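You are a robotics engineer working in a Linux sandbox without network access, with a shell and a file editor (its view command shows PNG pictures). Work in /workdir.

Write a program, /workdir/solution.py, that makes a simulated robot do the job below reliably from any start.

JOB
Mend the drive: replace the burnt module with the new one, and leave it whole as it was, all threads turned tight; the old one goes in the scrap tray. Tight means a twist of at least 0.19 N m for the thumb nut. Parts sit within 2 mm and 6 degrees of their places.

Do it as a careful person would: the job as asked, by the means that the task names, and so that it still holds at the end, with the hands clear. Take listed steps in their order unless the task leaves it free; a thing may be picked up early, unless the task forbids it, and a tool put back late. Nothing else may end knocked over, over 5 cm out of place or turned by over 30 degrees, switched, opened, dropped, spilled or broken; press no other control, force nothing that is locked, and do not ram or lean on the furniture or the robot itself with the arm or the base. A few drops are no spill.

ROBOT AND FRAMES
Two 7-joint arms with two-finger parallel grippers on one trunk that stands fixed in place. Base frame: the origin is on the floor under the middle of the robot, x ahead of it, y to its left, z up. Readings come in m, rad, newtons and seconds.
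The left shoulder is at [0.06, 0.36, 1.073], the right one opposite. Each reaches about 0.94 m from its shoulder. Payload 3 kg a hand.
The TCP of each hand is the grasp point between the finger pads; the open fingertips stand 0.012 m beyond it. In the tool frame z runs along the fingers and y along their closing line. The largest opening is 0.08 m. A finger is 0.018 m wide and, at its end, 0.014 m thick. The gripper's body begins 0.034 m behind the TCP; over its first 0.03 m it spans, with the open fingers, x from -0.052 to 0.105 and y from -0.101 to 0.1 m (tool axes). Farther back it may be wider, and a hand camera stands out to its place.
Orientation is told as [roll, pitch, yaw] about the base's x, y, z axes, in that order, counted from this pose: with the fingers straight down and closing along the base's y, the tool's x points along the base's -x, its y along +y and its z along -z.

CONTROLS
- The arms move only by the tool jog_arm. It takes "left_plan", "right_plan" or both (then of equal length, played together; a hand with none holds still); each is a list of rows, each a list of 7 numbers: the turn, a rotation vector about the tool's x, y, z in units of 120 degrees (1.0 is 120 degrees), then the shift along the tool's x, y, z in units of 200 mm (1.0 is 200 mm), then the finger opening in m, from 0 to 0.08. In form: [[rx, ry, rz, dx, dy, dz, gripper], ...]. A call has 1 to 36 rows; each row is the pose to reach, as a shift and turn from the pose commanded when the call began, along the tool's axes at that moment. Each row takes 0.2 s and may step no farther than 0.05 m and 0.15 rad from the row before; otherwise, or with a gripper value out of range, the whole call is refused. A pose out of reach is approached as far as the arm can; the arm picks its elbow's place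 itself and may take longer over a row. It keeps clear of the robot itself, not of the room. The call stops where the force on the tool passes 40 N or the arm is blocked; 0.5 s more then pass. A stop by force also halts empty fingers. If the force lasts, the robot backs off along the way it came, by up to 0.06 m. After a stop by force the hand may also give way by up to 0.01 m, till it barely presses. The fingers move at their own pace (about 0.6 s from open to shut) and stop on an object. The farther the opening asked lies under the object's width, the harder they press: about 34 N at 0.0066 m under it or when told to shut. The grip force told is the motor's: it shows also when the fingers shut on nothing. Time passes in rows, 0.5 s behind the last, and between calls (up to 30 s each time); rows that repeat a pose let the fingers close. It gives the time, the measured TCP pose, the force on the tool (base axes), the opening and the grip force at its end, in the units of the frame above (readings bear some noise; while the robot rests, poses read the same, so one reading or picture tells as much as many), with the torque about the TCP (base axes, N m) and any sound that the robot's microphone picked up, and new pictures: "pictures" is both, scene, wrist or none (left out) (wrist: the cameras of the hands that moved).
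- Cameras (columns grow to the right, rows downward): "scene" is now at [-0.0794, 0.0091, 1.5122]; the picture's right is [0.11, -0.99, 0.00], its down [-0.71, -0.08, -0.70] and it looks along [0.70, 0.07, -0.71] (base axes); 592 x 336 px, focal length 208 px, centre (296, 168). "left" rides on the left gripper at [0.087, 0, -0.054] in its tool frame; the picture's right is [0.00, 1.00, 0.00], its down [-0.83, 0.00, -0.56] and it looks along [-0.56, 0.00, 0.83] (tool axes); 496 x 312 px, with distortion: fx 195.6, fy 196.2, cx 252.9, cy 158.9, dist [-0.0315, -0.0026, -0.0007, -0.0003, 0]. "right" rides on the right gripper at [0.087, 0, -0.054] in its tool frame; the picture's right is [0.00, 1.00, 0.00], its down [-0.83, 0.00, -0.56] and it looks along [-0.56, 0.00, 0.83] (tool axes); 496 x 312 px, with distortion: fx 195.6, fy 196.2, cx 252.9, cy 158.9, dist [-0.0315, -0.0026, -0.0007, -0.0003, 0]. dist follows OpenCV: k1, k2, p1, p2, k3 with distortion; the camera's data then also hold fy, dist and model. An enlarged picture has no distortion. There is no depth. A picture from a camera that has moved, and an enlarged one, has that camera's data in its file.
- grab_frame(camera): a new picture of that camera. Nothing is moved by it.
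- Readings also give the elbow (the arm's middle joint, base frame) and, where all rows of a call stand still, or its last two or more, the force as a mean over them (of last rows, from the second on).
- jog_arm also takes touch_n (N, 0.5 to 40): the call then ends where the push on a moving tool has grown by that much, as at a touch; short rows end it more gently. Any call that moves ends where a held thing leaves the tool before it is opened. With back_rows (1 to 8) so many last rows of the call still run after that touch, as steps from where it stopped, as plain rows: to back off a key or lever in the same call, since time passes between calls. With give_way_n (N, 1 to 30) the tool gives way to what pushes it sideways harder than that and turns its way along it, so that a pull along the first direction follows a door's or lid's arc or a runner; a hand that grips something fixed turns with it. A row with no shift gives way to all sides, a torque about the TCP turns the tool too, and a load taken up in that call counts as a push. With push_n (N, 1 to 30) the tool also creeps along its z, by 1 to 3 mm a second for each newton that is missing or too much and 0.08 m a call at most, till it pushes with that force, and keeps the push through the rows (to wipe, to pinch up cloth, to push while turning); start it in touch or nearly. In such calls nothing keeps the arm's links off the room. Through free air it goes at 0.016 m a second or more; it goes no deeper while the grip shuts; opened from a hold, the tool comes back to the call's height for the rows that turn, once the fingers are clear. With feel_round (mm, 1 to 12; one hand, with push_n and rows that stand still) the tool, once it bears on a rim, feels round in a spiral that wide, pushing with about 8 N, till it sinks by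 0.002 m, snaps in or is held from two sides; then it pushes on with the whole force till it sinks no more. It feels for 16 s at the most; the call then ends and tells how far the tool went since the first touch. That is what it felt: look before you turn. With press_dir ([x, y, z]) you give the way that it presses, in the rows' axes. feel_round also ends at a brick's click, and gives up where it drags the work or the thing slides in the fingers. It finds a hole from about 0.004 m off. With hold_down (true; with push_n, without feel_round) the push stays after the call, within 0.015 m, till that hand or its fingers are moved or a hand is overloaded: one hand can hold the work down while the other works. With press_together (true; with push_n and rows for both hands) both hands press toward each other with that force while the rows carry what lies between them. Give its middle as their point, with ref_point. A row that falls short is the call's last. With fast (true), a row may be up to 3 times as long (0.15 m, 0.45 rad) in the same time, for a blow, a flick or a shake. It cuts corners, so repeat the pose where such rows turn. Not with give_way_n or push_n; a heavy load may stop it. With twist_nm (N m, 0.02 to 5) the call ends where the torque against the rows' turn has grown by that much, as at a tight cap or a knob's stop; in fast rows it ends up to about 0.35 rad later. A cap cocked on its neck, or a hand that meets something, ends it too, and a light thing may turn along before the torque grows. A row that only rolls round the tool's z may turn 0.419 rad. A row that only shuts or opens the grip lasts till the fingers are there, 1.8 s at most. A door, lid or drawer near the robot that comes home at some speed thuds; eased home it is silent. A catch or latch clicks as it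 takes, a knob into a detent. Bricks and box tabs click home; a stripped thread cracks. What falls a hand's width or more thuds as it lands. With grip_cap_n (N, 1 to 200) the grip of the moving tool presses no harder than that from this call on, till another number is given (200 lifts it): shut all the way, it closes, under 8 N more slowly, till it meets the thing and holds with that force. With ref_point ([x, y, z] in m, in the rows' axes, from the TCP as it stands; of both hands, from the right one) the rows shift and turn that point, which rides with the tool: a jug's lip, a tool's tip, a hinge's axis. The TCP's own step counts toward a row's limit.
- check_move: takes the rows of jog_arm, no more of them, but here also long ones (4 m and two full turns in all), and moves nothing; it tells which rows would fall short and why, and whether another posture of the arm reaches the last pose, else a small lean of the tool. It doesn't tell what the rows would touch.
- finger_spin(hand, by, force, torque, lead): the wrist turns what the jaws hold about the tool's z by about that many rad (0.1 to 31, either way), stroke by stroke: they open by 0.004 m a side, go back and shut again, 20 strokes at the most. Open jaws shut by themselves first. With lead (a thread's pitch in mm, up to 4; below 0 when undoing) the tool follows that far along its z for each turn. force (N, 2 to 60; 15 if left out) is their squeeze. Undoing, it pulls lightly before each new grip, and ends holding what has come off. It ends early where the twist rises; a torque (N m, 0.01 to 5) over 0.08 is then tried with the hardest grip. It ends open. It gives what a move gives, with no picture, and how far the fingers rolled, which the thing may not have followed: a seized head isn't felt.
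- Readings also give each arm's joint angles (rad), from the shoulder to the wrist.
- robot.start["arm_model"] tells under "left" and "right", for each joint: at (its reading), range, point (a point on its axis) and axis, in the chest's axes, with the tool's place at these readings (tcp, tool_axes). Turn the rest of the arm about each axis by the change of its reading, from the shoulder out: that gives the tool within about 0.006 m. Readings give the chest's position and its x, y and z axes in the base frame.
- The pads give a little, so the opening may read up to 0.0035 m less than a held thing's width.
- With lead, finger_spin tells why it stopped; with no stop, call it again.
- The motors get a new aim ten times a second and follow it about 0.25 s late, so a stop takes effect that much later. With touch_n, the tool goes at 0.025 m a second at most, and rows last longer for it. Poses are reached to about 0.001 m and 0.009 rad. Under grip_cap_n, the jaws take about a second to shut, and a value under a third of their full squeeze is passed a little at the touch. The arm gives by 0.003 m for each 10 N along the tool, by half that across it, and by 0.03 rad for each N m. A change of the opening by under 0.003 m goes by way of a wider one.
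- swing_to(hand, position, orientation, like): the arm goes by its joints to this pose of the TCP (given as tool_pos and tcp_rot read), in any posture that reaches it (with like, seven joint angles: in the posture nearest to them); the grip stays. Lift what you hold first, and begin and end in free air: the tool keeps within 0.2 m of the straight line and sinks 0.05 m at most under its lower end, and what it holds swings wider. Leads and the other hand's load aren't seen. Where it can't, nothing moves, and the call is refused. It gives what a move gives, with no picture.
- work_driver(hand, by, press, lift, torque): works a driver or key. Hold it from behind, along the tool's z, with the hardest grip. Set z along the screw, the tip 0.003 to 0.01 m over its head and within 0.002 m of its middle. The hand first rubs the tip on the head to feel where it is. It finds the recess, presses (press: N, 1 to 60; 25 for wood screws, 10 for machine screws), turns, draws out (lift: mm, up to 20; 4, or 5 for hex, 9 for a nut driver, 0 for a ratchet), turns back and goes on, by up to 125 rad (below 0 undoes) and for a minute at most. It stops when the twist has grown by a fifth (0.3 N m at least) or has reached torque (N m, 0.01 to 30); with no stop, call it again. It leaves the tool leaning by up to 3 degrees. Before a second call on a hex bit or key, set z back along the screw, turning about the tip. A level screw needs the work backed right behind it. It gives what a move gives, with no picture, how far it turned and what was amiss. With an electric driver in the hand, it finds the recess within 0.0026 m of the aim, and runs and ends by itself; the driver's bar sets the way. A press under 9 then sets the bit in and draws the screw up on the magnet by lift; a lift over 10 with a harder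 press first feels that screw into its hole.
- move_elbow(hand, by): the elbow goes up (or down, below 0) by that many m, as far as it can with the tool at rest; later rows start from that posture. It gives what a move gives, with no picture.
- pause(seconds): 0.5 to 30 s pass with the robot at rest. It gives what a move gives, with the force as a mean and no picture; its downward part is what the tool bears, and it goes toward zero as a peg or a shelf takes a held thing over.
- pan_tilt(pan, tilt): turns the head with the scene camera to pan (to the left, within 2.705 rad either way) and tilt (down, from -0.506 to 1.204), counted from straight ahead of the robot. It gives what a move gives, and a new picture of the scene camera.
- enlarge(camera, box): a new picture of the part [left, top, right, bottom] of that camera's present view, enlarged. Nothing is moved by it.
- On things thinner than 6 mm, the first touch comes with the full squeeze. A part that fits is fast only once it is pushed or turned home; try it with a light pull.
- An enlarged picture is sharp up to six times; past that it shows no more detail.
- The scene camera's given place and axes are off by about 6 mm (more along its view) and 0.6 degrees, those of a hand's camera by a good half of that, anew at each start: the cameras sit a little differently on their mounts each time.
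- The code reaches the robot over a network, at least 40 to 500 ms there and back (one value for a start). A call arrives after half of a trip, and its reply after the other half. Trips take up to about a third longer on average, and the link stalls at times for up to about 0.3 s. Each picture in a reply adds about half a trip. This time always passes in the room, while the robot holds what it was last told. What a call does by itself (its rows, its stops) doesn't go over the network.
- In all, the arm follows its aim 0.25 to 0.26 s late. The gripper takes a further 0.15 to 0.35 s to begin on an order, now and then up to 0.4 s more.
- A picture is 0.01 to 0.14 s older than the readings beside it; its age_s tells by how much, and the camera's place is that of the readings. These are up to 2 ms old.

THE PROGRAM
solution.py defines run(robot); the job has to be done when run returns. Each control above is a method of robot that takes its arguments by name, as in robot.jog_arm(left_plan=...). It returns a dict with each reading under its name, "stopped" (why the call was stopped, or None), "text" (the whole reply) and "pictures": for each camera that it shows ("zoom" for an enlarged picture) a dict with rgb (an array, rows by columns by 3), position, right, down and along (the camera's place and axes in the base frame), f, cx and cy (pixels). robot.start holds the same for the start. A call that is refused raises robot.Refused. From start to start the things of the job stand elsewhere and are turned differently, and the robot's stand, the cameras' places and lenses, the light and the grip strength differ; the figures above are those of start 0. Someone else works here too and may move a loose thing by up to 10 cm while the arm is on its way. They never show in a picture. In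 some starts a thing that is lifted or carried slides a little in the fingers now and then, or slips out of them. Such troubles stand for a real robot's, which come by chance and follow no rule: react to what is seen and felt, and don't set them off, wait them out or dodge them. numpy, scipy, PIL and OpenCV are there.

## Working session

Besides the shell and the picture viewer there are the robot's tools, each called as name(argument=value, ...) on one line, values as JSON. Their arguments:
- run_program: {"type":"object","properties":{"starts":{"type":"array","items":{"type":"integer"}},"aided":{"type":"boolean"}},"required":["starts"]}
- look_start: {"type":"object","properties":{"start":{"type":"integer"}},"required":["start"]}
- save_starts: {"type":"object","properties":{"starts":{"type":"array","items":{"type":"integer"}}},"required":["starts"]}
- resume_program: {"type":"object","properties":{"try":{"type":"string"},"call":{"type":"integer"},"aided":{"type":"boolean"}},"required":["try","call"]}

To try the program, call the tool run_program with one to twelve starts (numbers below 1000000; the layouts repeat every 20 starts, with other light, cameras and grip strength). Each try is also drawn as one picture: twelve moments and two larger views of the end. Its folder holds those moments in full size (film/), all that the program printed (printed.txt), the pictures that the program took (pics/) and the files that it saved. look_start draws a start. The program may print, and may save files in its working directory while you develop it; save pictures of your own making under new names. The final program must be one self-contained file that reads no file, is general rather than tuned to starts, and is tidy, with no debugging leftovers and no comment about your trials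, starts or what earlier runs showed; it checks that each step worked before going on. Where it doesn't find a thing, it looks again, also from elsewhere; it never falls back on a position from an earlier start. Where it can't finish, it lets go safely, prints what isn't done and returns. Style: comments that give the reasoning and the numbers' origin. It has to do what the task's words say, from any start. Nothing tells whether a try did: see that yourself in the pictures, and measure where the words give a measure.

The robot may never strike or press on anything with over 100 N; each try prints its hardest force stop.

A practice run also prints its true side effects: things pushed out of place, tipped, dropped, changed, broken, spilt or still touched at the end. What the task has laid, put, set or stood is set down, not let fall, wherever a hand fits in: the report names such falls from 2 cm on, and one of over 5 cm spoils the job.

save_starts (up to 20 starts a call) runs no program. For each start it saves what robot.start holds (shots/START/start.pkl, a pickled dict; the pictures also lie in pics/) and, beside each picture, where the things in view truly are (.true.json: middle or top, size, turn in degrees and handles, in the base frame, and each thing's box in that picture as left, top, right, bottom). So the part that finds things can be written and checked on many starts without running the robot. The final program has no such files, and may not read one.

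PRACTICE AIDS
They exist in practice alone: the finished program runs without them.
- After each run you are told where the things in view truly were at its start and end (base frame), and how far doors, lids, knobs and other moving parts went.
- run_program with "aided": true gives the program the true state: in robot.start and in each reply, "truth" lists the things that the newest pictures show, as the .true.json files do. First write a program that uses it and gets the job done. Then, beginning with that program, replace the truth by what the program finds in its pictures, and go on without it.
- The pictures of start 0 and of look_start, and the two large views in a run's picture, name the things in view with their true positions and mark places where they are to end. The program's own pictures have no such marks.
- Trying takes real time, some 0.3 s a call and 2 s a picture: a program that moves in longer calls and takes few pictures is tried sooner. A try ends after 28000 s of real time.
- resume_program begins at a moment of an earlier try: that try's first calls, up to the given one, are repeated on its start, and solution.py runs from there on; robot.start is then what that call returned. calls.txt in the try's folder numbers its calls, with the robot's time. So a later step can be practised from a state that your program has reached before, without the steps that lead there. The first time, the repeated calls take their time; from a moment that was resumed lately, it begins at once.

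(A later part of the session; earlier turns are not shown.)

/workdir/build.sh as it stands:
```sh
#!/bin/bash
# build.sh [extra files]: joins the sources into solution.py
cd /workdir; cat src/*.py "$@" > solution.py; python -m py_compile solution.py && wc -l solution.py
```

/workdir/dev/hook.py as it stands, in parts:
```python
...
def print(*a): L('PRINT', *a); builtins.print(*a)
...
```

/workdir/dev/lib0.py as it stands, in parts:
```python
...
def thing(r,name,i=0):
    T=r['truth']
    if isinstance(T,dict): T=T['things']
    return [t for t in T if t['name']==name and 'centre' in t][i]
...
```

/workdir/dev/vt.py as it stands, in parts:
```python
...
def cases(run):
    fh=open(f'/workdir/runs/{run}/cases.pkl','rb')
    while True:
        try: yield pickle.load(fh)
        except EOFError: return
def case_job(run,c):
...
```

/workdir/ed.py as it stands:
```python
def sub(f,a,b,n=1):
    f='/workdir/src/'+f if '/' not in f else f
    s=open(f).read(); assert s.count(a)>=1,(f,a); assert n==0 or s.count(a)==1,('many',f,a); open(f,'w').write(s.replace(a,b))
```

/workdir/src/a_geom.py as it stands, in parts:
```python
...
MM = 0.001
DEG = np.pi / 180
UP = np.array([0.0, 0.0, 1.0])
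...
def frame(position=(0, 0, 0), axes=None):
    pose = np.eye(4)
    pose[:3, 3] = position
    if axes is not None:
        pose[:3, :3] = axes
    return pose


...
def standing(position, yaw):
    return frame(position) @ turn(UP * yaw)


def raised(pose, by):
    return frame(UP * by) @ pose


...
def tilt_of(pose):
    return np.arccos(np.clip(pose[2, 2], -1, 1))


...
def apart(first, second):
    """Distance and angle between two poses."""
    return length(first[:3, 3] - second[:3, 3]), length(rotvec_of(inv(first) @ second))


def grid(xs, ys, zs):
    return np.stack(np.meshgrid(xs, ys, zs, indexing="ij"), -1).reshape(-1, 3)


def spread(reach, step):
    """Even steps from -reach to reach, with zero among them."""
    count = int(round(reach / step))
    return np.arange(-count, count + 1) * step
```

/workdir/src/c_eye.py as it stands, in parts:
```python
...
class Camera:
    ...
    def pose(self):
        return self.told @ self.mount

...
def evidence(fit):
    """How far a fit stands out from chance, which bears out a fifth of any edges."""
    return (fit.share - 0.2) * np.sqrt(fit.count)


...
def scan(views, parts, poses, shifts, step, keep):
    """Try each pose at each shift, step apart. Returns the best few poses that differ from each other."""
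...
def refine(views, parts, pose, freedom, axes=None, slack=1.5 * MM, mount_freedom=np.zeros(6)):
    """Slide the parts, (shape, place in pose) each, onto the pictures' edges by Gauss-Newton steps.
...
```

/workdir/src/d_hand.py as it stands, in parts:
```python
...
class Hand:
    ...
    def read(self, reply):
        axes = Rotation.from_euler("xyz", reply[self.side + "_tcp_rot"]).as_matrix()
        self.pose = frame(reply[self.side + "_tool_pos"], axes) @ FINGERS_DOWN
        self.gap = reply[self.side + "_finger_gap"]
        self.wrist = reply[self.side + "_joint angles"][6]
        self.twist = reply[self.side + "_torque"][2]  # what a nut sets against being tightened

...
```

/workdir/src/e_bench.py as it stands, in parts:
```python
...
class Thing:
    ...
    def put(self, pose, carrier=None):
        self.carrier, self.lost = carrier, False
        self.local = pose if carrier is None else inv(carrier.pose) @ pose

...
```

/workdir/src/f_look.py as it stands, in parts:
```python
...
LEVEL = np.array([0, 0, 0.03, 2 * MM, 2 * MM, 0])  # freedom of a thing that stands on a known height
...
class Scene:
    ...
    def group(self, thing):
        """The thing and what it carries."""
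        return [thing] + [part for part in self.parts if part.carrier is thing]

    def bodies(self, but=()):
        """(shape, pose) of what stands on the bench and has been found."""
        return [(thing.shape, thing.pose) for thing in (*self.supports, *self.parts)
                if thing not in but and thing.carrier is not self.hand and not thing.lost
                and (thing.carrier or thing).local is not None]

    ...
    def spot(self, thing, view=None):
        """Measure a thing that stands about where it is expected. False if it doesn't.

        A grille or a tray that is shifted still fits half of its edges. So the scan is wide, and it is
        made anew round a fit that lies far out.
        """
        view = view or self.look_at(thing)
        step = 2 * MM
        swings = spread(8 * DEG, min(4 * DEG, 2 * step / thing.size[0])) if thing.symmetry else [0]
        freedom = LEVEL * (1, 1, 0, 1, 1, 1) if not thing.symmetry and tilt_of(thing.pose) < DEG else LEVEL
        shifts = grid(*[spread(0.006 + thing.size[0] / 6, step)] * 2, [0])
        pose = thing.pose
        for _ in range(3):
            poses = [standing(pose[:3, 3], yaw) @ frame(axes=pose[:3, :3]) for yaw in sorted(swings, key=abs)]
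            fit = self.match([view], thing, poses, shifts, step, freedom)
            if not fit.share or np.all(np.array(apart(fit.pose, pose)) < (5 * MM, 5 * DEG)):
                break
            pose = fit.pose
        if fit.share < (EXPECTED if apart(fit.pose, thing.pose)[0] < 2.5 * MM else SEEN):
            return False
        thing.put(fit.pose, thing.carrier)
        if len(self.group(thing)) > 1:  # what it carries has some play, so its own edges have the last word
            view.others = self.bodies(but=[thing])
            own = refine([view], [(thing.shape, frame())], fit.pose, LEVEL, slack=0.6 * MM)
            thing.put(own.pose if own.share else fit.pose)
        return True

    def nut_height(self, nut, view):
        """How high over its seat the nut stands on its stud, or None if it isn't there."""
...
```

```bash
cd /workdir; cat > dev/t42.py <<'EOF'
exec(open('/workdir/dev/vt.py').read())
V={'level':LEVEL,'z1':np.array([0,0,0.03,2*MM,2*MM,1*MM]),'z.5':np.array([0,0,0.03,2*MM,2*MM,.5*MM]),'z1t':np.array([0.004,0.004,0.03,2*MM,2*MM,1*MM])}
S={k:[] for k in V}
for run in sorted(sum((glob.glob('/workdir/runs/%s_*'%r) for r in sys.argv[1:]),[])):
    run=run.split('/')[-1]; n=0
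    for c in cases(run):
        if c['thing']!=0 or c['things'][4][0]!='hand' or not c['truth'] or len(c['views'])!=1 or c['fit'][0]<0.3: continue
        job,views,t=case_job(run,c)
        if job.hand.pose[2,3]>0.80: continue
        n+=1
        if n>2: break
        tr=standing((*c['truth']['centre'][:2],0.74),c['truth']['yaw']*DEG); a=c['a']; row=[]
        for k,fr in V.items():
            views[0].others=job.bodies(but=[t]); parts=[(t.shape,frame())]
            good=refine(views,parts,tr,fr,slack=1.2*MM)
            fits=[refine(views,parts,p,fr,slack=1.5*MM) for p in [np.float64(a[0][0])]+scan(views,parts,[np.float64(p) for p in a[0]],a[1],a[2],3)]
            best=max(fits,key=evidence); bad=[f for f in fits if apart(f.pose,tr)[0]>2.5*MM]
            e=(best.pose-tr)[:3,3]*1e3; gap=evidence(good)-max([evidence(f) for f in bad],default=0)
            S[k].append((np.hypot(*e[:2]),e[2],best.share,gap)); row.append('%s %.2f e%.1f z%.1f gap%.1f'%(k,best.share,np.hypot(*e[:2]),e[2],gap))
        print(run,' | '.join(row),flush=True)
for k in V: A=np.array(S[k]); print(k,'median err %.2f'%np.median(A[:,0]),'n>2',(A[:,0]>2).sum(),'mean z %.2f'%A[:,1].mean(),'share %.2f'%A[:,2].mean(),'min gap %.1f'%A[:,3].min())
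EOF
time python dev/t42.py 038 042 044 046
```

```text
038_start23 level 0.58 e0.5 z0.0 gap5.8 | z1 0.61 e0.9 z0.4 gap6.9 | z.5 0.61 e0.9 z0.4 gap7.0 | z1t 0.64 e0.6 z0.5 gap7.4
038_start25 level 0.54 e0.6 z0.0 gap8.0 | z1 0.62 e1.0 z0.6 gap10.1 | z.5 0.62 e1.0 z0.6 gap10.1 | z1t 0.64 e0.8 z0.6 gap10.7
038_start26 level 0.49 e0.7 z0.0 gap7.1 | z1 0.53 e0.7 z0.5 gap7.9 | z.5 0.53 e0.7 z0.4 gap7.9 | z1t 0.55 e0.5 z0.5 gap8.3
038_start28 level 0.44 e3.8 z0.0 gap-0.4 | z1 0.62 e0.2 z0.9 gap9.9 | z.5 0.62 e0.2 z0.9 gap10.0 | z1t 0.62 e0.1 z0.9 gap3.9
038_start28 level 0.44 e3.6 z0.0 gap-1.1 | z1 0.66 e0.4 z1.2 gap11.0 | z.5 0.66 e0.4 z1.2 gap11.0 | z1t 0.67 e0.2 z1.2 gap7.3
038_start30 level 0.43 e1.3 z0.0 gap1.4 | z1 0.63 e0.8 z1.0 gap5.5 | z.5 0.63 e0.8 z1.0 gap5.5 | z1t 0.65 e0.9 z1.0 gap6.0
038_start31 level 0.50 e0.7 z0.0 gap7.2 | z1 0.58 e1.0 z0.6 gap8.9 | z.5 0.57 e1.0 z0.6 gap8.8 | z1t 0.60 e0.9 z0.7 gap9.5
038_start35 level 0.46 e0.7 z0.0 gap6.3 | z1 0.58 e0.6 z0.8 gap9.0 | z.5 0.58 e0.6 z0.8 gap9.0 | z1t 0.62 e0.5 z0.8 gap10.2
038_start39 level 0.55 e0.3 z0.0 gap8.5 | z1 0.55 e0.5 z0.1 gap8.5 | z.5 0.55 e0.5 z0.1 gap8.5 | z1t 0.59 e0.1 z0.2 gap9.4
042_start1 level 0.51 e1.1 z0.0 gap7.4 | z1 0.55 e0.7 z0.4 gap8.4 | z.5 0.56 e0.7 z0.4 gap8.5 | z1t 0.57 e1.0 z0.5 gap9.1
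042_start11 level 0.47 e0.2 z0.0 gap6.5 | z1 0.59 e0.5 z0.7 gap9.1 | z.5 0.59 e0.5 z0.7 gap9.2 | z1t 0.62 e0.2 z0.8 gap9.9
042_start14 level 0.52 e0.3 z0.0 gap5.1 | z1 0.63 e0.6 z0.7 gap10.4 | z.5 0.63 e0.5 z0.7 gap10.3 | z1t 0.66 e0.3 z0.6 gap10.9
042_start16 level 0.47 e4.0 z0.0 gap-0.8 | z1 0.61 e0.3 z0.8 gap3.2 | z.5 0.61 e0.3 z0.8 gap3.2 | z1t 0.62 e0.6 z0.8 gap3.5
042_start16 level 0.46 e4.2 z0.0 gap-1.0 | z1 0.63 e0.4 z0.9 gap3.0 | z.5 0.63 e0.4 z0.9 gap3.1 | z1t 0.67 e0.7 z0.9 gap3.6
042_start17 level 0.50 e0.3 z0.0 gap7.2 | z1 0.52 e0.8 z0.5 gap7.7 | z.5 0.52 e0.7 z0.5 gap7.7 | z1t 0.57 e0.3 z0.5 gap8.8
042_start17 level 0.47 e0.2 z0.0 gap4.7 | z1 0.51 e0.6 z0.4 gap7.4 | z.5 0.51 e0.8 z0.5 gap7.3 | z1t 0.55 e0.4 z0.6 gap8.2
042_start18 level 0.49 e1.0 z0.0 gap6.9 | z1 0.62 e0.8 z0.7 gap9.9 | z.5 0.62 e0.8 z0.7 gap10.0 | z1t 0.65 e0.9 z0.8 gap10.7
042_start18 level 0.57 e0.7 z0.0 gap3.3 | z1 0.63 e0.6 z0.4 gap3.9 | z.5 0.63 e0.6 z0.4 gap3.9 | z1t 0.64 e0.7 z0.4 gap4.1
042_start19 level 0.48 e0.7 z0.0 gap6.6 | z1 0.55 e1.0 z0.6 gap8.3 | z.5 0.55 e1.0 z0.6 gap8.4 | z1t 0.58 e0.7 z0.6 gap8.9
042_start2 level 0.47 e0.8 z0.0 gap2.7 | z1 0.52 e1.0 z0.8 gap3.6 | z.5 0.54 e0.7 z0.6 gap3.8 | z1t 0.53 e0.8 z0.7 gap3.6
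042_start3 level 0.51 e0.8 z0.0 gap5.3 | z1 0.60 e0.5 z0.7 gap7.7 | z.5 0.60 e0.5 z0.7 gap7.7 | z1t 0.63 e0.5 z0.6 gap8.6
042_start4 level 0.51 e0.6 z0.0 gap7.4 | z1 0.57 e0.2 z0.5 gap4.5 | z.5 0.57 e0.2 z0.5 gap8.8 | z1t 0.59 e0.5 z0.5 gap9.3
042_start7 level 0.44 e0.8 z0.0 gap5.4 | z1 0.55 e0.7 z0.8 gap8.2 | z.5 0.55 e0.7 z0.8 gap8.1 | z1t 0.58 e0.5 z0.8 gap8.7
042_start9 level 0.42 e0.4 z0.0 gap0.6 | z1 0.56 e1.0 z0.9 gap8.9 | z.5 0.57 e1.0 z0.8 gap8.9 | z1t 0.58 e0.7 z0.9 gap9.4
044_start0 level 0.51 e0.7 z0.0 gap5.5 | z1 0.61 e1.2 z0.6 gap7.9 | z.5 0.61 e1.2 z0.6 gap7.9 | z1t 0.63 e0.9 z0.6 gap8.4
044_start0 level 0.49 e0.5 z0.0 gap6.8 | z1 0.65 e0.9 z0.6 gap5.3 | z.5 0.64 e0.9 z0.6 gap5.3 | z1t 0.66 e0.7 z0.7 gap6.0
044_start11 level 0.52 e0.7 z0.0 gap7.5 | z1 0.57 e0.6 z0.5 gap9.0 | z.5 0.58 e0.6 z0.5 gap9.0 | z1t 0.61 e0.7 z0.5 gap9.8
044_start14 level 0.47 e0.1 z0.0 gap6.3 | z1 0.60 e1.0 z0.7 gap9.4 | z.5 0.60 e1.0 z0.7 gap9.4 | z1t 0.62 e0.7 z0.7 gap9.8
044_start18 level 0.55 e0.7 z0.0 gap8.5 | z1 0.62 e0.8 z0.4 gap10.0 | z.5 0.62 e0.8 z0.4 gap10.0 | z1t 0.65 e0.8 z0.5 gap10.7
044_start19 level 0.55 e1.0 z0.0 gap8.4 | z1 0.59 e0.9 z0.5 gap9.6 | z.5 0.60 e0.9 z0.5 gap9.6 | z1t 0.61 e0.9 z0.5 gap9.9
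044_start202 level 0.45 e1.3 z0.0 gap5.9 | z1 0.55 e0.4 z0.8 gap8.3 | z.5 0.55 e0.4 z0.8 gap8.3 | z1t 0.55 e0.5 z0.7 gap8.3
044_start202 level 0.45 e1.2 z0.0 gap3.1 | z1 0.55 e0.5 z0.7 gap6.5 | z.5 0.55 e0.6 z0.7 gap6.5 | z1t 0.57 e0.6 z0.6 gap4.1
044_start205 level 0.44 e1.1 z0.0 gap4.0 | z1 0.53 e0.4 z0.6 gap5.5 | z.5 0.53 e0.4 z0.6 gap5.4 | z1t 0.55 e0.6 z0.6 gap5.9
044_start208 level 0.39 e1.4 z0.0 gap0.8 | z1 0.54 e0.3 z1.0 gap3.5 | z.5 0.54 e0.3 z0.9 gap3.2 | z1t 0.57 e0.6 z1.0 gap8.9
044_start209 level 0.38 e1.3 z0.0 gap2.0 | z1 0.46 e0.5 z0.6 gap4.1 | z.5 0.46 e0.6 z0.6 gap4.2 | z1t 0.47 e0.7 z0.6 gap4.1
044_start209 level 0.37 e1.6 z0.0 gap2.0 | z1 0.49 e0.4 z0.7 gap6.5 | z.5 0.48 e0.1 z0.7 gap6.5 | z1t 0.50 e0.4 z0.7 gap7.1
044_start216 level 0.43 e0.6 z0.0 gap0.0 | z1 0.60 e0.9 z0.9 gap3.6 | z.5 0.60 e0.8 z0.9 gap3.8 | z1t 0.62 e0.7 z0.9 gap4.3
044_start7 level 0.51 e0.6 z0.0 gap7.4 | z1 0.55 e0.5 z0.4 gap8.5 | z.5 0.55 e0.5 z0.4 gap8.5 | z1t 0.59 e0.6 z0.4 gap9.5
044_start7 level 0.43 e0.8 z0.0 gap5.2 | z1 0.52 e0.3 z0.7 gap3.9 | z.5 0.52 e0.3 z0.7 gap4.0 | z1t 0.57 e0.2 z0.8 gap8.5
046_start1 level 0.53 e0.3 z0.0 gap7.8 | z1 0.57 e0.2 z0.5 gap8.7 | z.5 0.57 e0.2 z0.5 gap8.7 | z1t 0.60 e0.3 z0.6 gap9.6
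046_start11 level 0.53 e0.5 z0.0 gap8.0 | z1 0.58 e0.5 z0.4 gap9.1 | z.5 0.58 e0.5 z0.4 gap9.1 | z1t 0.61 e0.4 z0.4 gap9.8
046_start202 level 0.47 e0.9 z0.0 gap6.6 | z1 0.48 e0.5 z0.2 gap6.7 | z.5 0.48 e0.6 z0.2 gap6.7 | z1t 0.50 e0.3 z0.1 gap7.1
046_start202 level 0.48 e1.0 z0.0 gap2.6 | z1 0.50 e0.5 z0.3 gap2.4 | z.5 0.50 e0.6 z0.3 gap2.3 | z1t 0.52 e0.3 z0.2 gap5.4
046_start216 level 0.46 e4.4 z0.0 gap-0.8 | z1 0.60 e0.5 z0.9 gap2.6 | z.5 0.60 e0.5 z0.8 gap2.6 | z1t 0.62 e0.7 z0.9 gap3.1
046_start216 level 0.43 e4.2 z0.0 gap-1.3 | z1 0.58 e1.1 z1.1 gap2.1 | z.5 0.58 e1.1 z1.1 gap1.9 | z1t 0.61 e1.0 z1.1 gap2.5
046_start4 level 0.53 e0.3 z0.0 gap5.7 | z1 0.55 e0.2 z0.3 gap8.4 | z.5 0.55 e0.2 z0.3 gap8.4 | z1t 0.57 e0.2 z0.4 gap5.9
046_start7 level 0.46 e0.4 z0.0 gap6.4 | z1 0.58 e1.1 z0.8 gap9.2 | z.5 0.59 e1.1 z0.8 gap9.3 | z1t 0.63 e0.7 z0.8 gap10.4
level median err 0.75 n>2 6 mean z 0.00 share 0.48 min gap -1.3
z1 median err 0.59 n>2 0 mean z 0.64 share 0.57 min gap 2.1
z.5 median err 0.59 n>2 0 mean z 0.63 share 0.57 min gap 1.9
z1t median err 0.60 n>2 0 mean z 0.65 share 0.60 min gap 2.5
real	1m59.533s
user	1m56.646s
sys	0m1.143s
```

```bash
cd /workdir; cat > dev/t43.py <<'EOF'
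exec(open('/workdir/dev/vt.py').read())
from collections import defaultdict
V={'level':LEVEL,'z.5':np.array([0,0,0.03,2*MM,2*MM,.5*MM])}
S=defaultdict(list)
for run in sorted(sum((glob.glob('/workdir/runs/%s_*'%r) for r in sys.argv[1:]),[])):
    run=run.split('/')[-1]; n=defaultdict(int)
    for c in cases(run):
        if c['thing']!=0 or not c['truth'] or len(c['views'])!=1 or c['fit'][0]<0.3 or int(c['name'].split('_')[1])<14: continue
        held=[i for i,t in enumerate(c['things']) if t[0]=='hand']; kind=str(held)+('high' if c['hand'][2,3]>0.92 else '')
        n[kind]+=1
        if n[kind]>2: continue
        job,views,t=case_job(run,c)
        tr=standing((*c['truth']['centre'][:2],0.74),c['truth']['yaw']*DEG); row=[]
        if apart(tr,c['fit'][2])[0]>2.5*MM: continue
        views[0].others=job.bodies(but=[t])
        for k,fr in V.items():
            f=refine(views,[(t.shape,frame())],c['fit'][2],fr,slack=1.0*MM); e=(f.pose-tr)[:3,3]*1e3
            row+=[np.hypot(*e[:2]),e[2],f.share]
        S[kind].append(row)
for k,A in sorted(S.items()):
    A=np.array(A); print(k,len(A),'level rms %.2f share %.2f | z rms %.2f z %.2f+-%.2f share %.2f'%(np.sqrt((A[:,0]**2).mean()),A[:,2].mean(),np.sqrt((A[:,3]**2).mean()),A[:,4].mean(),A[:,4].std(),A[:,5].mean()))
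EOF
time python dev/t43.py 042 044 046
```

```text
[4] 34 level rms 0.84 share 0.48 | z rms 0.69 z 0.58+-0.18 share 0.56
[5] 34 level rms 0.68 share 0.68 | z rms 0.69 z -0.11+-0.19 share 0.68
[6] 33 level rms 0.65 share 0.68 | z rms 0.66 z -0.19+-0.19 share 0.69
[7] 29 level rms 0.71 share 0.69 | z rms 0.71 z -0.20+-0.18 share 0.69
[8] 41 level rms 0.75 share 0.60 | z rms 0.70 z 0.09+-0.35 share 0.60
[9] 35 level rms 0.62 share 0.62 | z rms 0.63 z 0.21+-0.21 share 0.63
[] 60 level rms 0.66 share 0.62 | z rms 0.67 z -0.06+-0.28 share 0.63
[]high 46 level rms 0.93 share 0.58 | z rms 1.07 z -0.05+-0.58 share 0.59
real	0m48.072s
user	0m46.893s
sys	0m0.405s
```

```bash
cd /workdir; cat > /tmp/e3.py <<'EOF'
from ed import sub
sub('f_look.py', '''        shifts = grid(*[spread(0.006 + thing.size[0] / 6, step)] * 2, [0])
        pose = thing.pose
''', '''        if tilt_of(self.hand.pose) < 170 * DEG:  # to a camera that looks nearly level, 0.5 mm in height is like 4 ahead
            freedom = freedom + np.concatenate([0 * UP, 0.5 * MM * UP])
        shifts = grid(*[spread(0.006 + thing.size[0] / 6, step)] * 2, [0])
        pose = thing.pose
''')
sub('f_look.py', '''        thing.put(fit.pose, thing.carrier)
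        if len(self.group(thing)) > 1:  # what it carries has some play, so its own edges have the last word
            view.others = self.bodies(but=[thing])
            own = refine([view], [(thing.shape, frame())], fit.pose, LEVEL, slack=0.6 * MM)
            thing.put(own.pose if own.share else fit.pose)
        return True
''', '''        if len(self.group(thing)) > 1:  # what it carries has some play, so its own edges have the last word
            view.others = self.bodies(but=[thing])
            own = refine([view], [(thing.shape, frame())], fit.pose, freedom, slack=0.6 * MM)
            fit = own if own.share else fit
        thing.put(raised(fit.pose, thing.pose[2, 3] - fit.pose[2, 3]), thing.carrier)
        return True
''')
EOF
PYTHONPATH=. python /tmp/e3.py; sed -n '/def spot/,/return True/p' src/f_look.py; ./build.sh dev/hook.py; mkdir -p old/c12b; cp src/*.py old/c12b/
```

```text
    def spot(self, thing, view=None):
        """Measure a thing that stands about where it is expected. False if it doesn't.

        A grille or a tray that is shifted still fits half of its edges. So the scan is wide, and it is
        made anew round a fit that lies far out.
        """
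        view = view or self.look_at(thing)
        step = 2 * MM
        swings = spread(8 * DEG, min(4 * DEG, 2 * step / thing.size[0])) if thing.symmetry else [0]
        freedom = LEVEL * (1, 1, 0, 1, 1, 1) if not thing.symmetry and tilt_of(thing.pose) < DEG else LEVEL
        if tilt_of(self.hand.pose) < 170 * DEG:  # to a camera that looks nearly level, 0.5 mm in height is like 4 ahead
            freedom = freedom + np.concatenate([0 * UP, 0.5 * MM * UP])
        shifts = grid(*[spread(0.006 + thing.size[0] / 6, step)] * 2, [0])
        pose = thing.pose
        for _ in range(3):
            poses = [standing(pose[:3, 3], yaw) @ frame(axes=pose[:3, :3]) for yaw in sorted(swings, key=abs)]
            fit = self.match([view], thing, poses, shifts, step, freedom)
            if not fit.share or np.all(np.array(apart(fit.pose, pose)) < (5 * MM, 5 * DEG)):
                break
            pose = fit.pose
        if fit.share < (EXPECTED if apart(fit.pose, thing.pose)[0] < 2.5 * MM else SEEN):
            return False
        if len(self.group(thing)) > 1:  # what it carries has some play, so its own edges have the last word
            view.others = self.bodies(but=[thing])
            own = refine([view], [(thing.shape, frame())], fit.pose, freedom, slack=0.6 * MM)
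            fit = own if own.share else fit
        thing.put(raised(fit.pose, thing.pose[2, 3] - fit.pose[2, 3]), thing.carrier)
        return True
1996 solution.py
```

```bash
cd /workdir; ls; cat build.sh; wc -l src/*.py; diff -r src old/c12b && echo same
```

```text
__pycache__
build.sh
dev
ed.py
lg.sh
mont.py
old
pics
runs
shots
solution.py
src
start0
tab.py
tw.sh
v
#!/bin/bash
# build.sh [extra files]: joins the sources into solution.py
cd /workdir; cat src/*.py "$@" > solution.py; python -m py_compile solution.py && wc -l solution.py
   87 src/a_geom.py
  220 src/b_shapes.py
  235 src/c_eye.py
  134 src/d_hand.py
  190 src/e_bench.py
  366 src/f_look.py
  662 src/g_job.py
 1894 total
same
```

```bash
cd /workdir; cat src/a_geom.py src/b_shapes.py
```

```text
"""Mend the motor drive with the left arm.

Order of work: both thumb nuts off, guard, fan and heat sink lifted from the studs and set aside,
the burnt module into the scrap tray, the new one into the socket, the stack back on, both nuts tight.

Everything is found by fitting the things' edges to pictures of the hand's camera. That camera is first
calibrated on the drive, since it sits some mm off its told place and the holes leave only 0.5 mm.
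"""
from collections import namedtuple
from functools import lru_cache

import cv2
import numpy as np
from scipy.spatial.transform import Rotation

MM = 0.001
DEG = np.pi / 180
UP = np.array([0.0, 0.0, 1.0])
BENCH = 0.740  # height of the mat, as the fingertips touch it


# ---------------------------------------------------------------- frames (4 x 4 matrices)

def frame(position=(0, 0, 0), axes=None):
    pose = np.eye(4)
    pose[:3, 3] = position
    if axes is not None:
        pose[:3, :3] = axes
    return pose


def turn(rotvec):
    return frame(axes=Rotation.from_rotvec(rotvec).as_matrix())


def standing(position, yaw):
    return frame(position) @ turn(UP * yaw)


def raised(pose, by):
    return frame(UP * by) @ pose


def carry(pose, points):
    return np.asarray(points) @ pose[:3, :3].T + pose[:3, 3]


def inv(pose):
    return frame(-pose[:3, :3].T @ pose[:3, 3], pose[:3, :3].T)


def rotvec_of(pose):
    return Rotation.from_matrix(pose[:3, :3]).as_rotvec()


def yaw_of(pose):
    """The heading, taken from the y axis so that it also holds for a leaning tool."""
    return np.arctan2(-pose[0, 1], pose[1, 1])


def tilt_of(pose):
    return np.arccos(np.clip(pose[2, 2], -1, 1))


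def wrap(angle, period=2 * np.pi):
    return (angle + period / 2) % period - period / 2


def length(vectors):
    return np.linalg.norm(vectors, axis=-1)


def apart(first, second):
    """Distance and angle between two poses."""
    return length(first[:3, 3] - second[:3, 3]), length(rotvec_of(inv(first) @ second))


def grid(xs, ys, zs):
    return np.stack(np.meshgrid(xs, ys, zs, indexing="ij"), -1).reshape(-1, 3)


def spread(reach, step):
    """Even steps from -reach to reach, with zero among them."""
    count = int(round(reach / step))
    return np.arange(-count, count + 1) * step


# ---------------------------------------------------------------- shapes

class Shape:
    """A rigid thing as blocks and posts, with the edges that a camera sees on it.

    It is described in mm from the middle of its foot, and kept in m.
    """

    def __init__(self, step=1.5):
        self.step = step  # spacing of the points along an edge
        self.solids = np.zeros((0, 7))  # middle, half size, 1 for a post
        self.points = np.zeros((0, 3))
        self.tangents = np.zeros((0, 3))

    def edge(self, points, tangents):
        self.points = np.vstack([self.points, points * MM])
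        self.tangents = np.vstack([self.tangents, np.broadcast_to(tangents, points.shape)])

    def line(self, start, end):
        start, run = np.array(start, float), np.subtract(end, start)
        count = int(length(run) / self.step)
        if count > 1:  # the corners are left out, as they are rounded
            self.edge(start + np.outer(np.arange(1, count) / count, run), run / length(run))

    def rect(self, x, y, z, dx, dy, corner=0.0):
        for side in (-0.5, 0.5):
            self.line((x - dx / 2 + corner, y + side * dy, z), (x + dx / 2 - corner, y + side * dy, z))
            self.line((x + side * dx, y - dy / 2 + corner, z), (x + side * dx, y + dy / 2 - corner, z))

    def ring(self, x, y, z, diameter):
        angle = np.linspace(0, 2 * np.pi, max(12, int(np.pi * diameter / self.step)), False)
        out = np.stack([np.cos(angle), np.sin(angle), 0 * angle], 1)
        self.edge((x, y, z) + out * diameter / 2, np.cross(UP, out))

    def solid(self, x, y, low, high, dx, dy, is_post=0):
        row = np.array([x, y, (low + high) / 2, dx / 2, dy / 2, (high - low) / 2]) * MM
        self.solids = np.vstack([self.solids, [*row, is_post]])

    def block(self, x, y, low, high, dx, dy, rounding=0.0):
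        self.solid(x, y, low, high, dx, dy)
        self.rect(x, y, low + rounding, dx, dy)
        self.rect(x, y, high, dx, dy)
        for cx, cy, _ in grid([x - dx / 2, x + dx / 2], [y - dy / 2, y + dy / 2], [0]):
            self.line((cx, cy, low), (cx, cy, high))

    def post(self, x, y, low, high, diameter):
        self.solid(x, y, low, high, diameter, diameter, 1)
        self.ring(x, y, low, diameter)
        self.ring(x, y, high, diameter)

    def walls(self, low, high, dx, dy, thickness):
        for side in (-0.5, 0.5):
            self.solid(side * (dx - thickness), 0, low, high, thickness, dy)
            self.solid(0, side * (dy - thickness), low, high, dx, thickness)

    def hulls(self, pose):
        """For each solid, points in the base frame that enclose it."""
        angle = np.arange(12) * np.pi / 6
        circles = np.vstack([np.stack([np.cos(angle), np.sin(angle), 0 * angle + z], 1) for z in (-1, 1)])
        cube = grid([-1, 1], [-1, 1], [-1, 1])
        return [carry(pose, solid[:3] + solid[3:6] * (circles if solid[6] else cube)) for solid in self.solids]

    def outline(self, pose, eye):
        """Edge points and their directions in the base frame, with the posts' sides as seen from eye."""
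        points, tangents = [self.points], [self.tangents]
        local_eye = carry(inv(pose), eye)
        for x, y, z, radius, _, half, _ in self.solids[self.solids[:, 6] > 0]:
            towards = local_eye[:2] - (x, y)
            aside = np.arccos(min(1.0, radius / length(towards)))
            heights = z + spread(half, self.step * MM)[1:-1]
            for angle in np.arctan2(towards[1], towards[0]) + np.array([-aside, aside]):
                points.append(grid([x + radius * np.cos(angle)], [y + radius * np.sin(angle)], heights))
                tangents.append(np.tile(UP, (len(heights), 1)))
        return carry(pose, np.vstack(points)), np.vstack(tangents) @ pose[:3, :3].T

    def lowest(self, pose):
        return min(hull[:, 2].min() for hull in self.hulls(pose))

    def highest(self, pose):
        return max(hull[:, 2].max() for hull in self.hulls(pose))

    def hides(self, pose, points, eye, margin=-0.3 * MM):
        """Which of the points the thing hides from eye. It is taken a little smaller, lest it hide its own edges."""
        start = carry(inv(pose), points)[:, None]
        run = carry(inv(pose), eye) - start
        run = np.where(np.abs(run) < 1e-9, 1e-9, run)
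        start = start - self.solids[:, :3]
        half = self.solids[:, 3:6] + margin
        first, second = (-half - start) / run, (half - start) / run
        enter, leave = np.minimum(first, second).max(-1), np.maximum(first, second).min(-1)
        square = (run[..., :2] ** 2).sum(-1)
        middle = -(start[..., :2] * run[..., :2]).sum(-1) / square
        chord = middle ** 2 - ((start[..., :2] ** 2).sum(-1) - half[:, 0] ** 2) / square
        chord = np.where(self.solids[:, 6] > 0, np.sign(chord) * np.sqrt(np.abs(chord)), np.inf)
        enter, leave = np.maximum(enter, middle - chord), np.minimum(leave, middle + chord)
        return (np.minimum(leave, 1) > np.maximum(enter, 0)).any(1)


# All sizes below were measured in close pictures of the parts, from several sides.
STUD_X = 36  # the two studs stand this far from the drive's middle
STUD_TOP = 93.5
BOARD_TOP = 20


def drive_shape():
    shape = Shape(2.5)
    shape.block(0, 0, 0, 17.3, 150, 110)
    shape.solid(0, 0, 17, BOARD_TOP, 142, 102)
    shape.rect(0, 0, BOARD_TOP, 142, 102)
    shape.step = 1.5
    for side in (-1, 1):
        shape.post(STUD_X * side, 0, BOARD_TOP, STUD_TOP - 0.7, 6)  # the tip is chamfered
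        shape.post(61, 34.2 * side, BOARD_TOP, 37.1, 13.7)  # capacitor
        shape.ring(61, 34.2 * side, 37.1, 9.9)
    shape.walls(BOARD_TOP, 23.8, 47.3, 39.3, 2)  # socket
    for z in (BOARD_TOP, 23.8):
        shape.rect(0, 0, z, 47.3, 39.3)
        shape.rect(0, 0, z, 43.3, 35.3)
    shape.block(-63.3, 24.8, BOARD_TOP, 32.2, 11.7, 40.5)  # terminal block
    for screw in (-1.5, -0.5, 0.5, 1.5):
        shape.ring(-63.3, 24.8 + screw * 10.1, 32.2, 4.6)
    return shape


def module_shape():
    shape = Shape()
    shape.block(0, 0, 0, 12.4, 39.5, 31.7, 0.3)  # 40 x 32, less its rounded edges
    shape.block(0, 0, 12.4, 14, 34, 26)
    return shape


def layer_shape(height, dx=50, dy=50):
    """A square layer of the stack with its two lugs."""
    shape = Shape()
    shape.block(0, 0, 0, height, dx, dy)
    for side in (-1, 1):
        shape.post(STUD_X * side, 0, 0, height, 16)
        shape.solid(27 * side, 0, 0, height, 8, 12)
        for z in (0, height):
            shape.ring(STUD_X * side, 0, z, 6.7)
    return shape


def sink_shape():
    shape = layer_shape(24, dx=51)
    shape.step = 4
    for fin in range(-4, 5):
        for side in (-0.5, 0.5):
            shape.line((5 * fin + side, -25, 24), (5 * fin + side, 25, 24))
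    return shape


def fan_shape():
    shape = layer_shape(15)
    for z in (0, 15):
        shape.ring(0, 0, z, 47.1)
    shape.ring(0, 0, 14.8, 19.2)
    return shape


def guard_shape():
    shape = layer_shape(10, 50.3, 50.3)
    shape.solids = shape.solids[1:]  # it is hollow, and only the depth of its bars tells which way up it lies
    shape.walls(0, 10, 50.3, 50.3, 3.1)
    shape.solid(0, 0, 8, 10, 50, 50)
    for z in (0, 10):
        shape.rect(0, 0, z, 44, 44)
    shape.step = 4
    for bar, side, z in grid(range(-3, 4), (-1.05, 1.05), (8, 10)):
        shape.line((-22, 6 * bar + side, z), (22, 6 * bar + side, z))
    return shape


def nut_shape():
    shape = Shape()
    shape.post(0, 0, 5.4, 15, 26)
    shape.post(0, 0, 0, 5.4, 13)
    for z in (0, 15):
        shape.ring(0, 0, z, 6.4)
    return shape


def tray_shape():
    shape = Shape(3)
    shape.solid(0, 0, 0, 4, 108, 88)
    shape.walls(2, 24.5, 110, 90, 2.4)
    for z, inset in ((1.5, 1), (24.5, 0), (24.5, 2.3), (4, 2.8)):  # rounded foot, rim, and floor
        shape.rect(0, 0, z, 110 - 2 * inset, 90 - 2 * inset, corner=7)
    return shape


def plate_shape():
    shape = Shape(2.5)
    shape.block(0, 0, 0, 8, 69.5, 59.5, 0.5)
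    return shape


def fingers_shape(gap):
    """The fingers and their links in the tool's frame, as they hide things from the camera."""
    shape = Shape()
    for side in (-1, 1):
        shape.solid(0, side * (gap / MM / 2 + 7.5), -8, 12.5, 18, 14)
        shape.solid(0, side * (gap / MM / 2 + 19), -36, -6, 22, 24)
    return shape


@lru_cache(maxsize=16)
def hand_cloud(gap):
    """Points on the underside of the whole hand, in the tool's frame."""
    inner = gap / MM / 2
    fingers = grid(spread(9, 3), inner + np.linspace(0, 14, 6), [12, 4, -4, -12])
    links = np.vstack([grid(spread(9, 3), [inner + 14 + out], [-out]) for out in range(2, 34, 3)])
    body = grid(spread(20, 4), np.arange(0, 102, 4), [-34.5])
    back_box = grid(np.arange(-52, -20, 4), np.arange(0, 17, 4), [-45])
    camera = grid(np.arange(21, 106, 4), np.arange(0, 25, 4), [-49])
    wrist = grid(spread(56, 8), np.arange(0, 57, 8), [-110, -180, -250])
    half = np.vstack([fingers, links, body, back_box, camera, wrist]) * MM
    return np.vstack([half, half * (1, -1, 1)])
```

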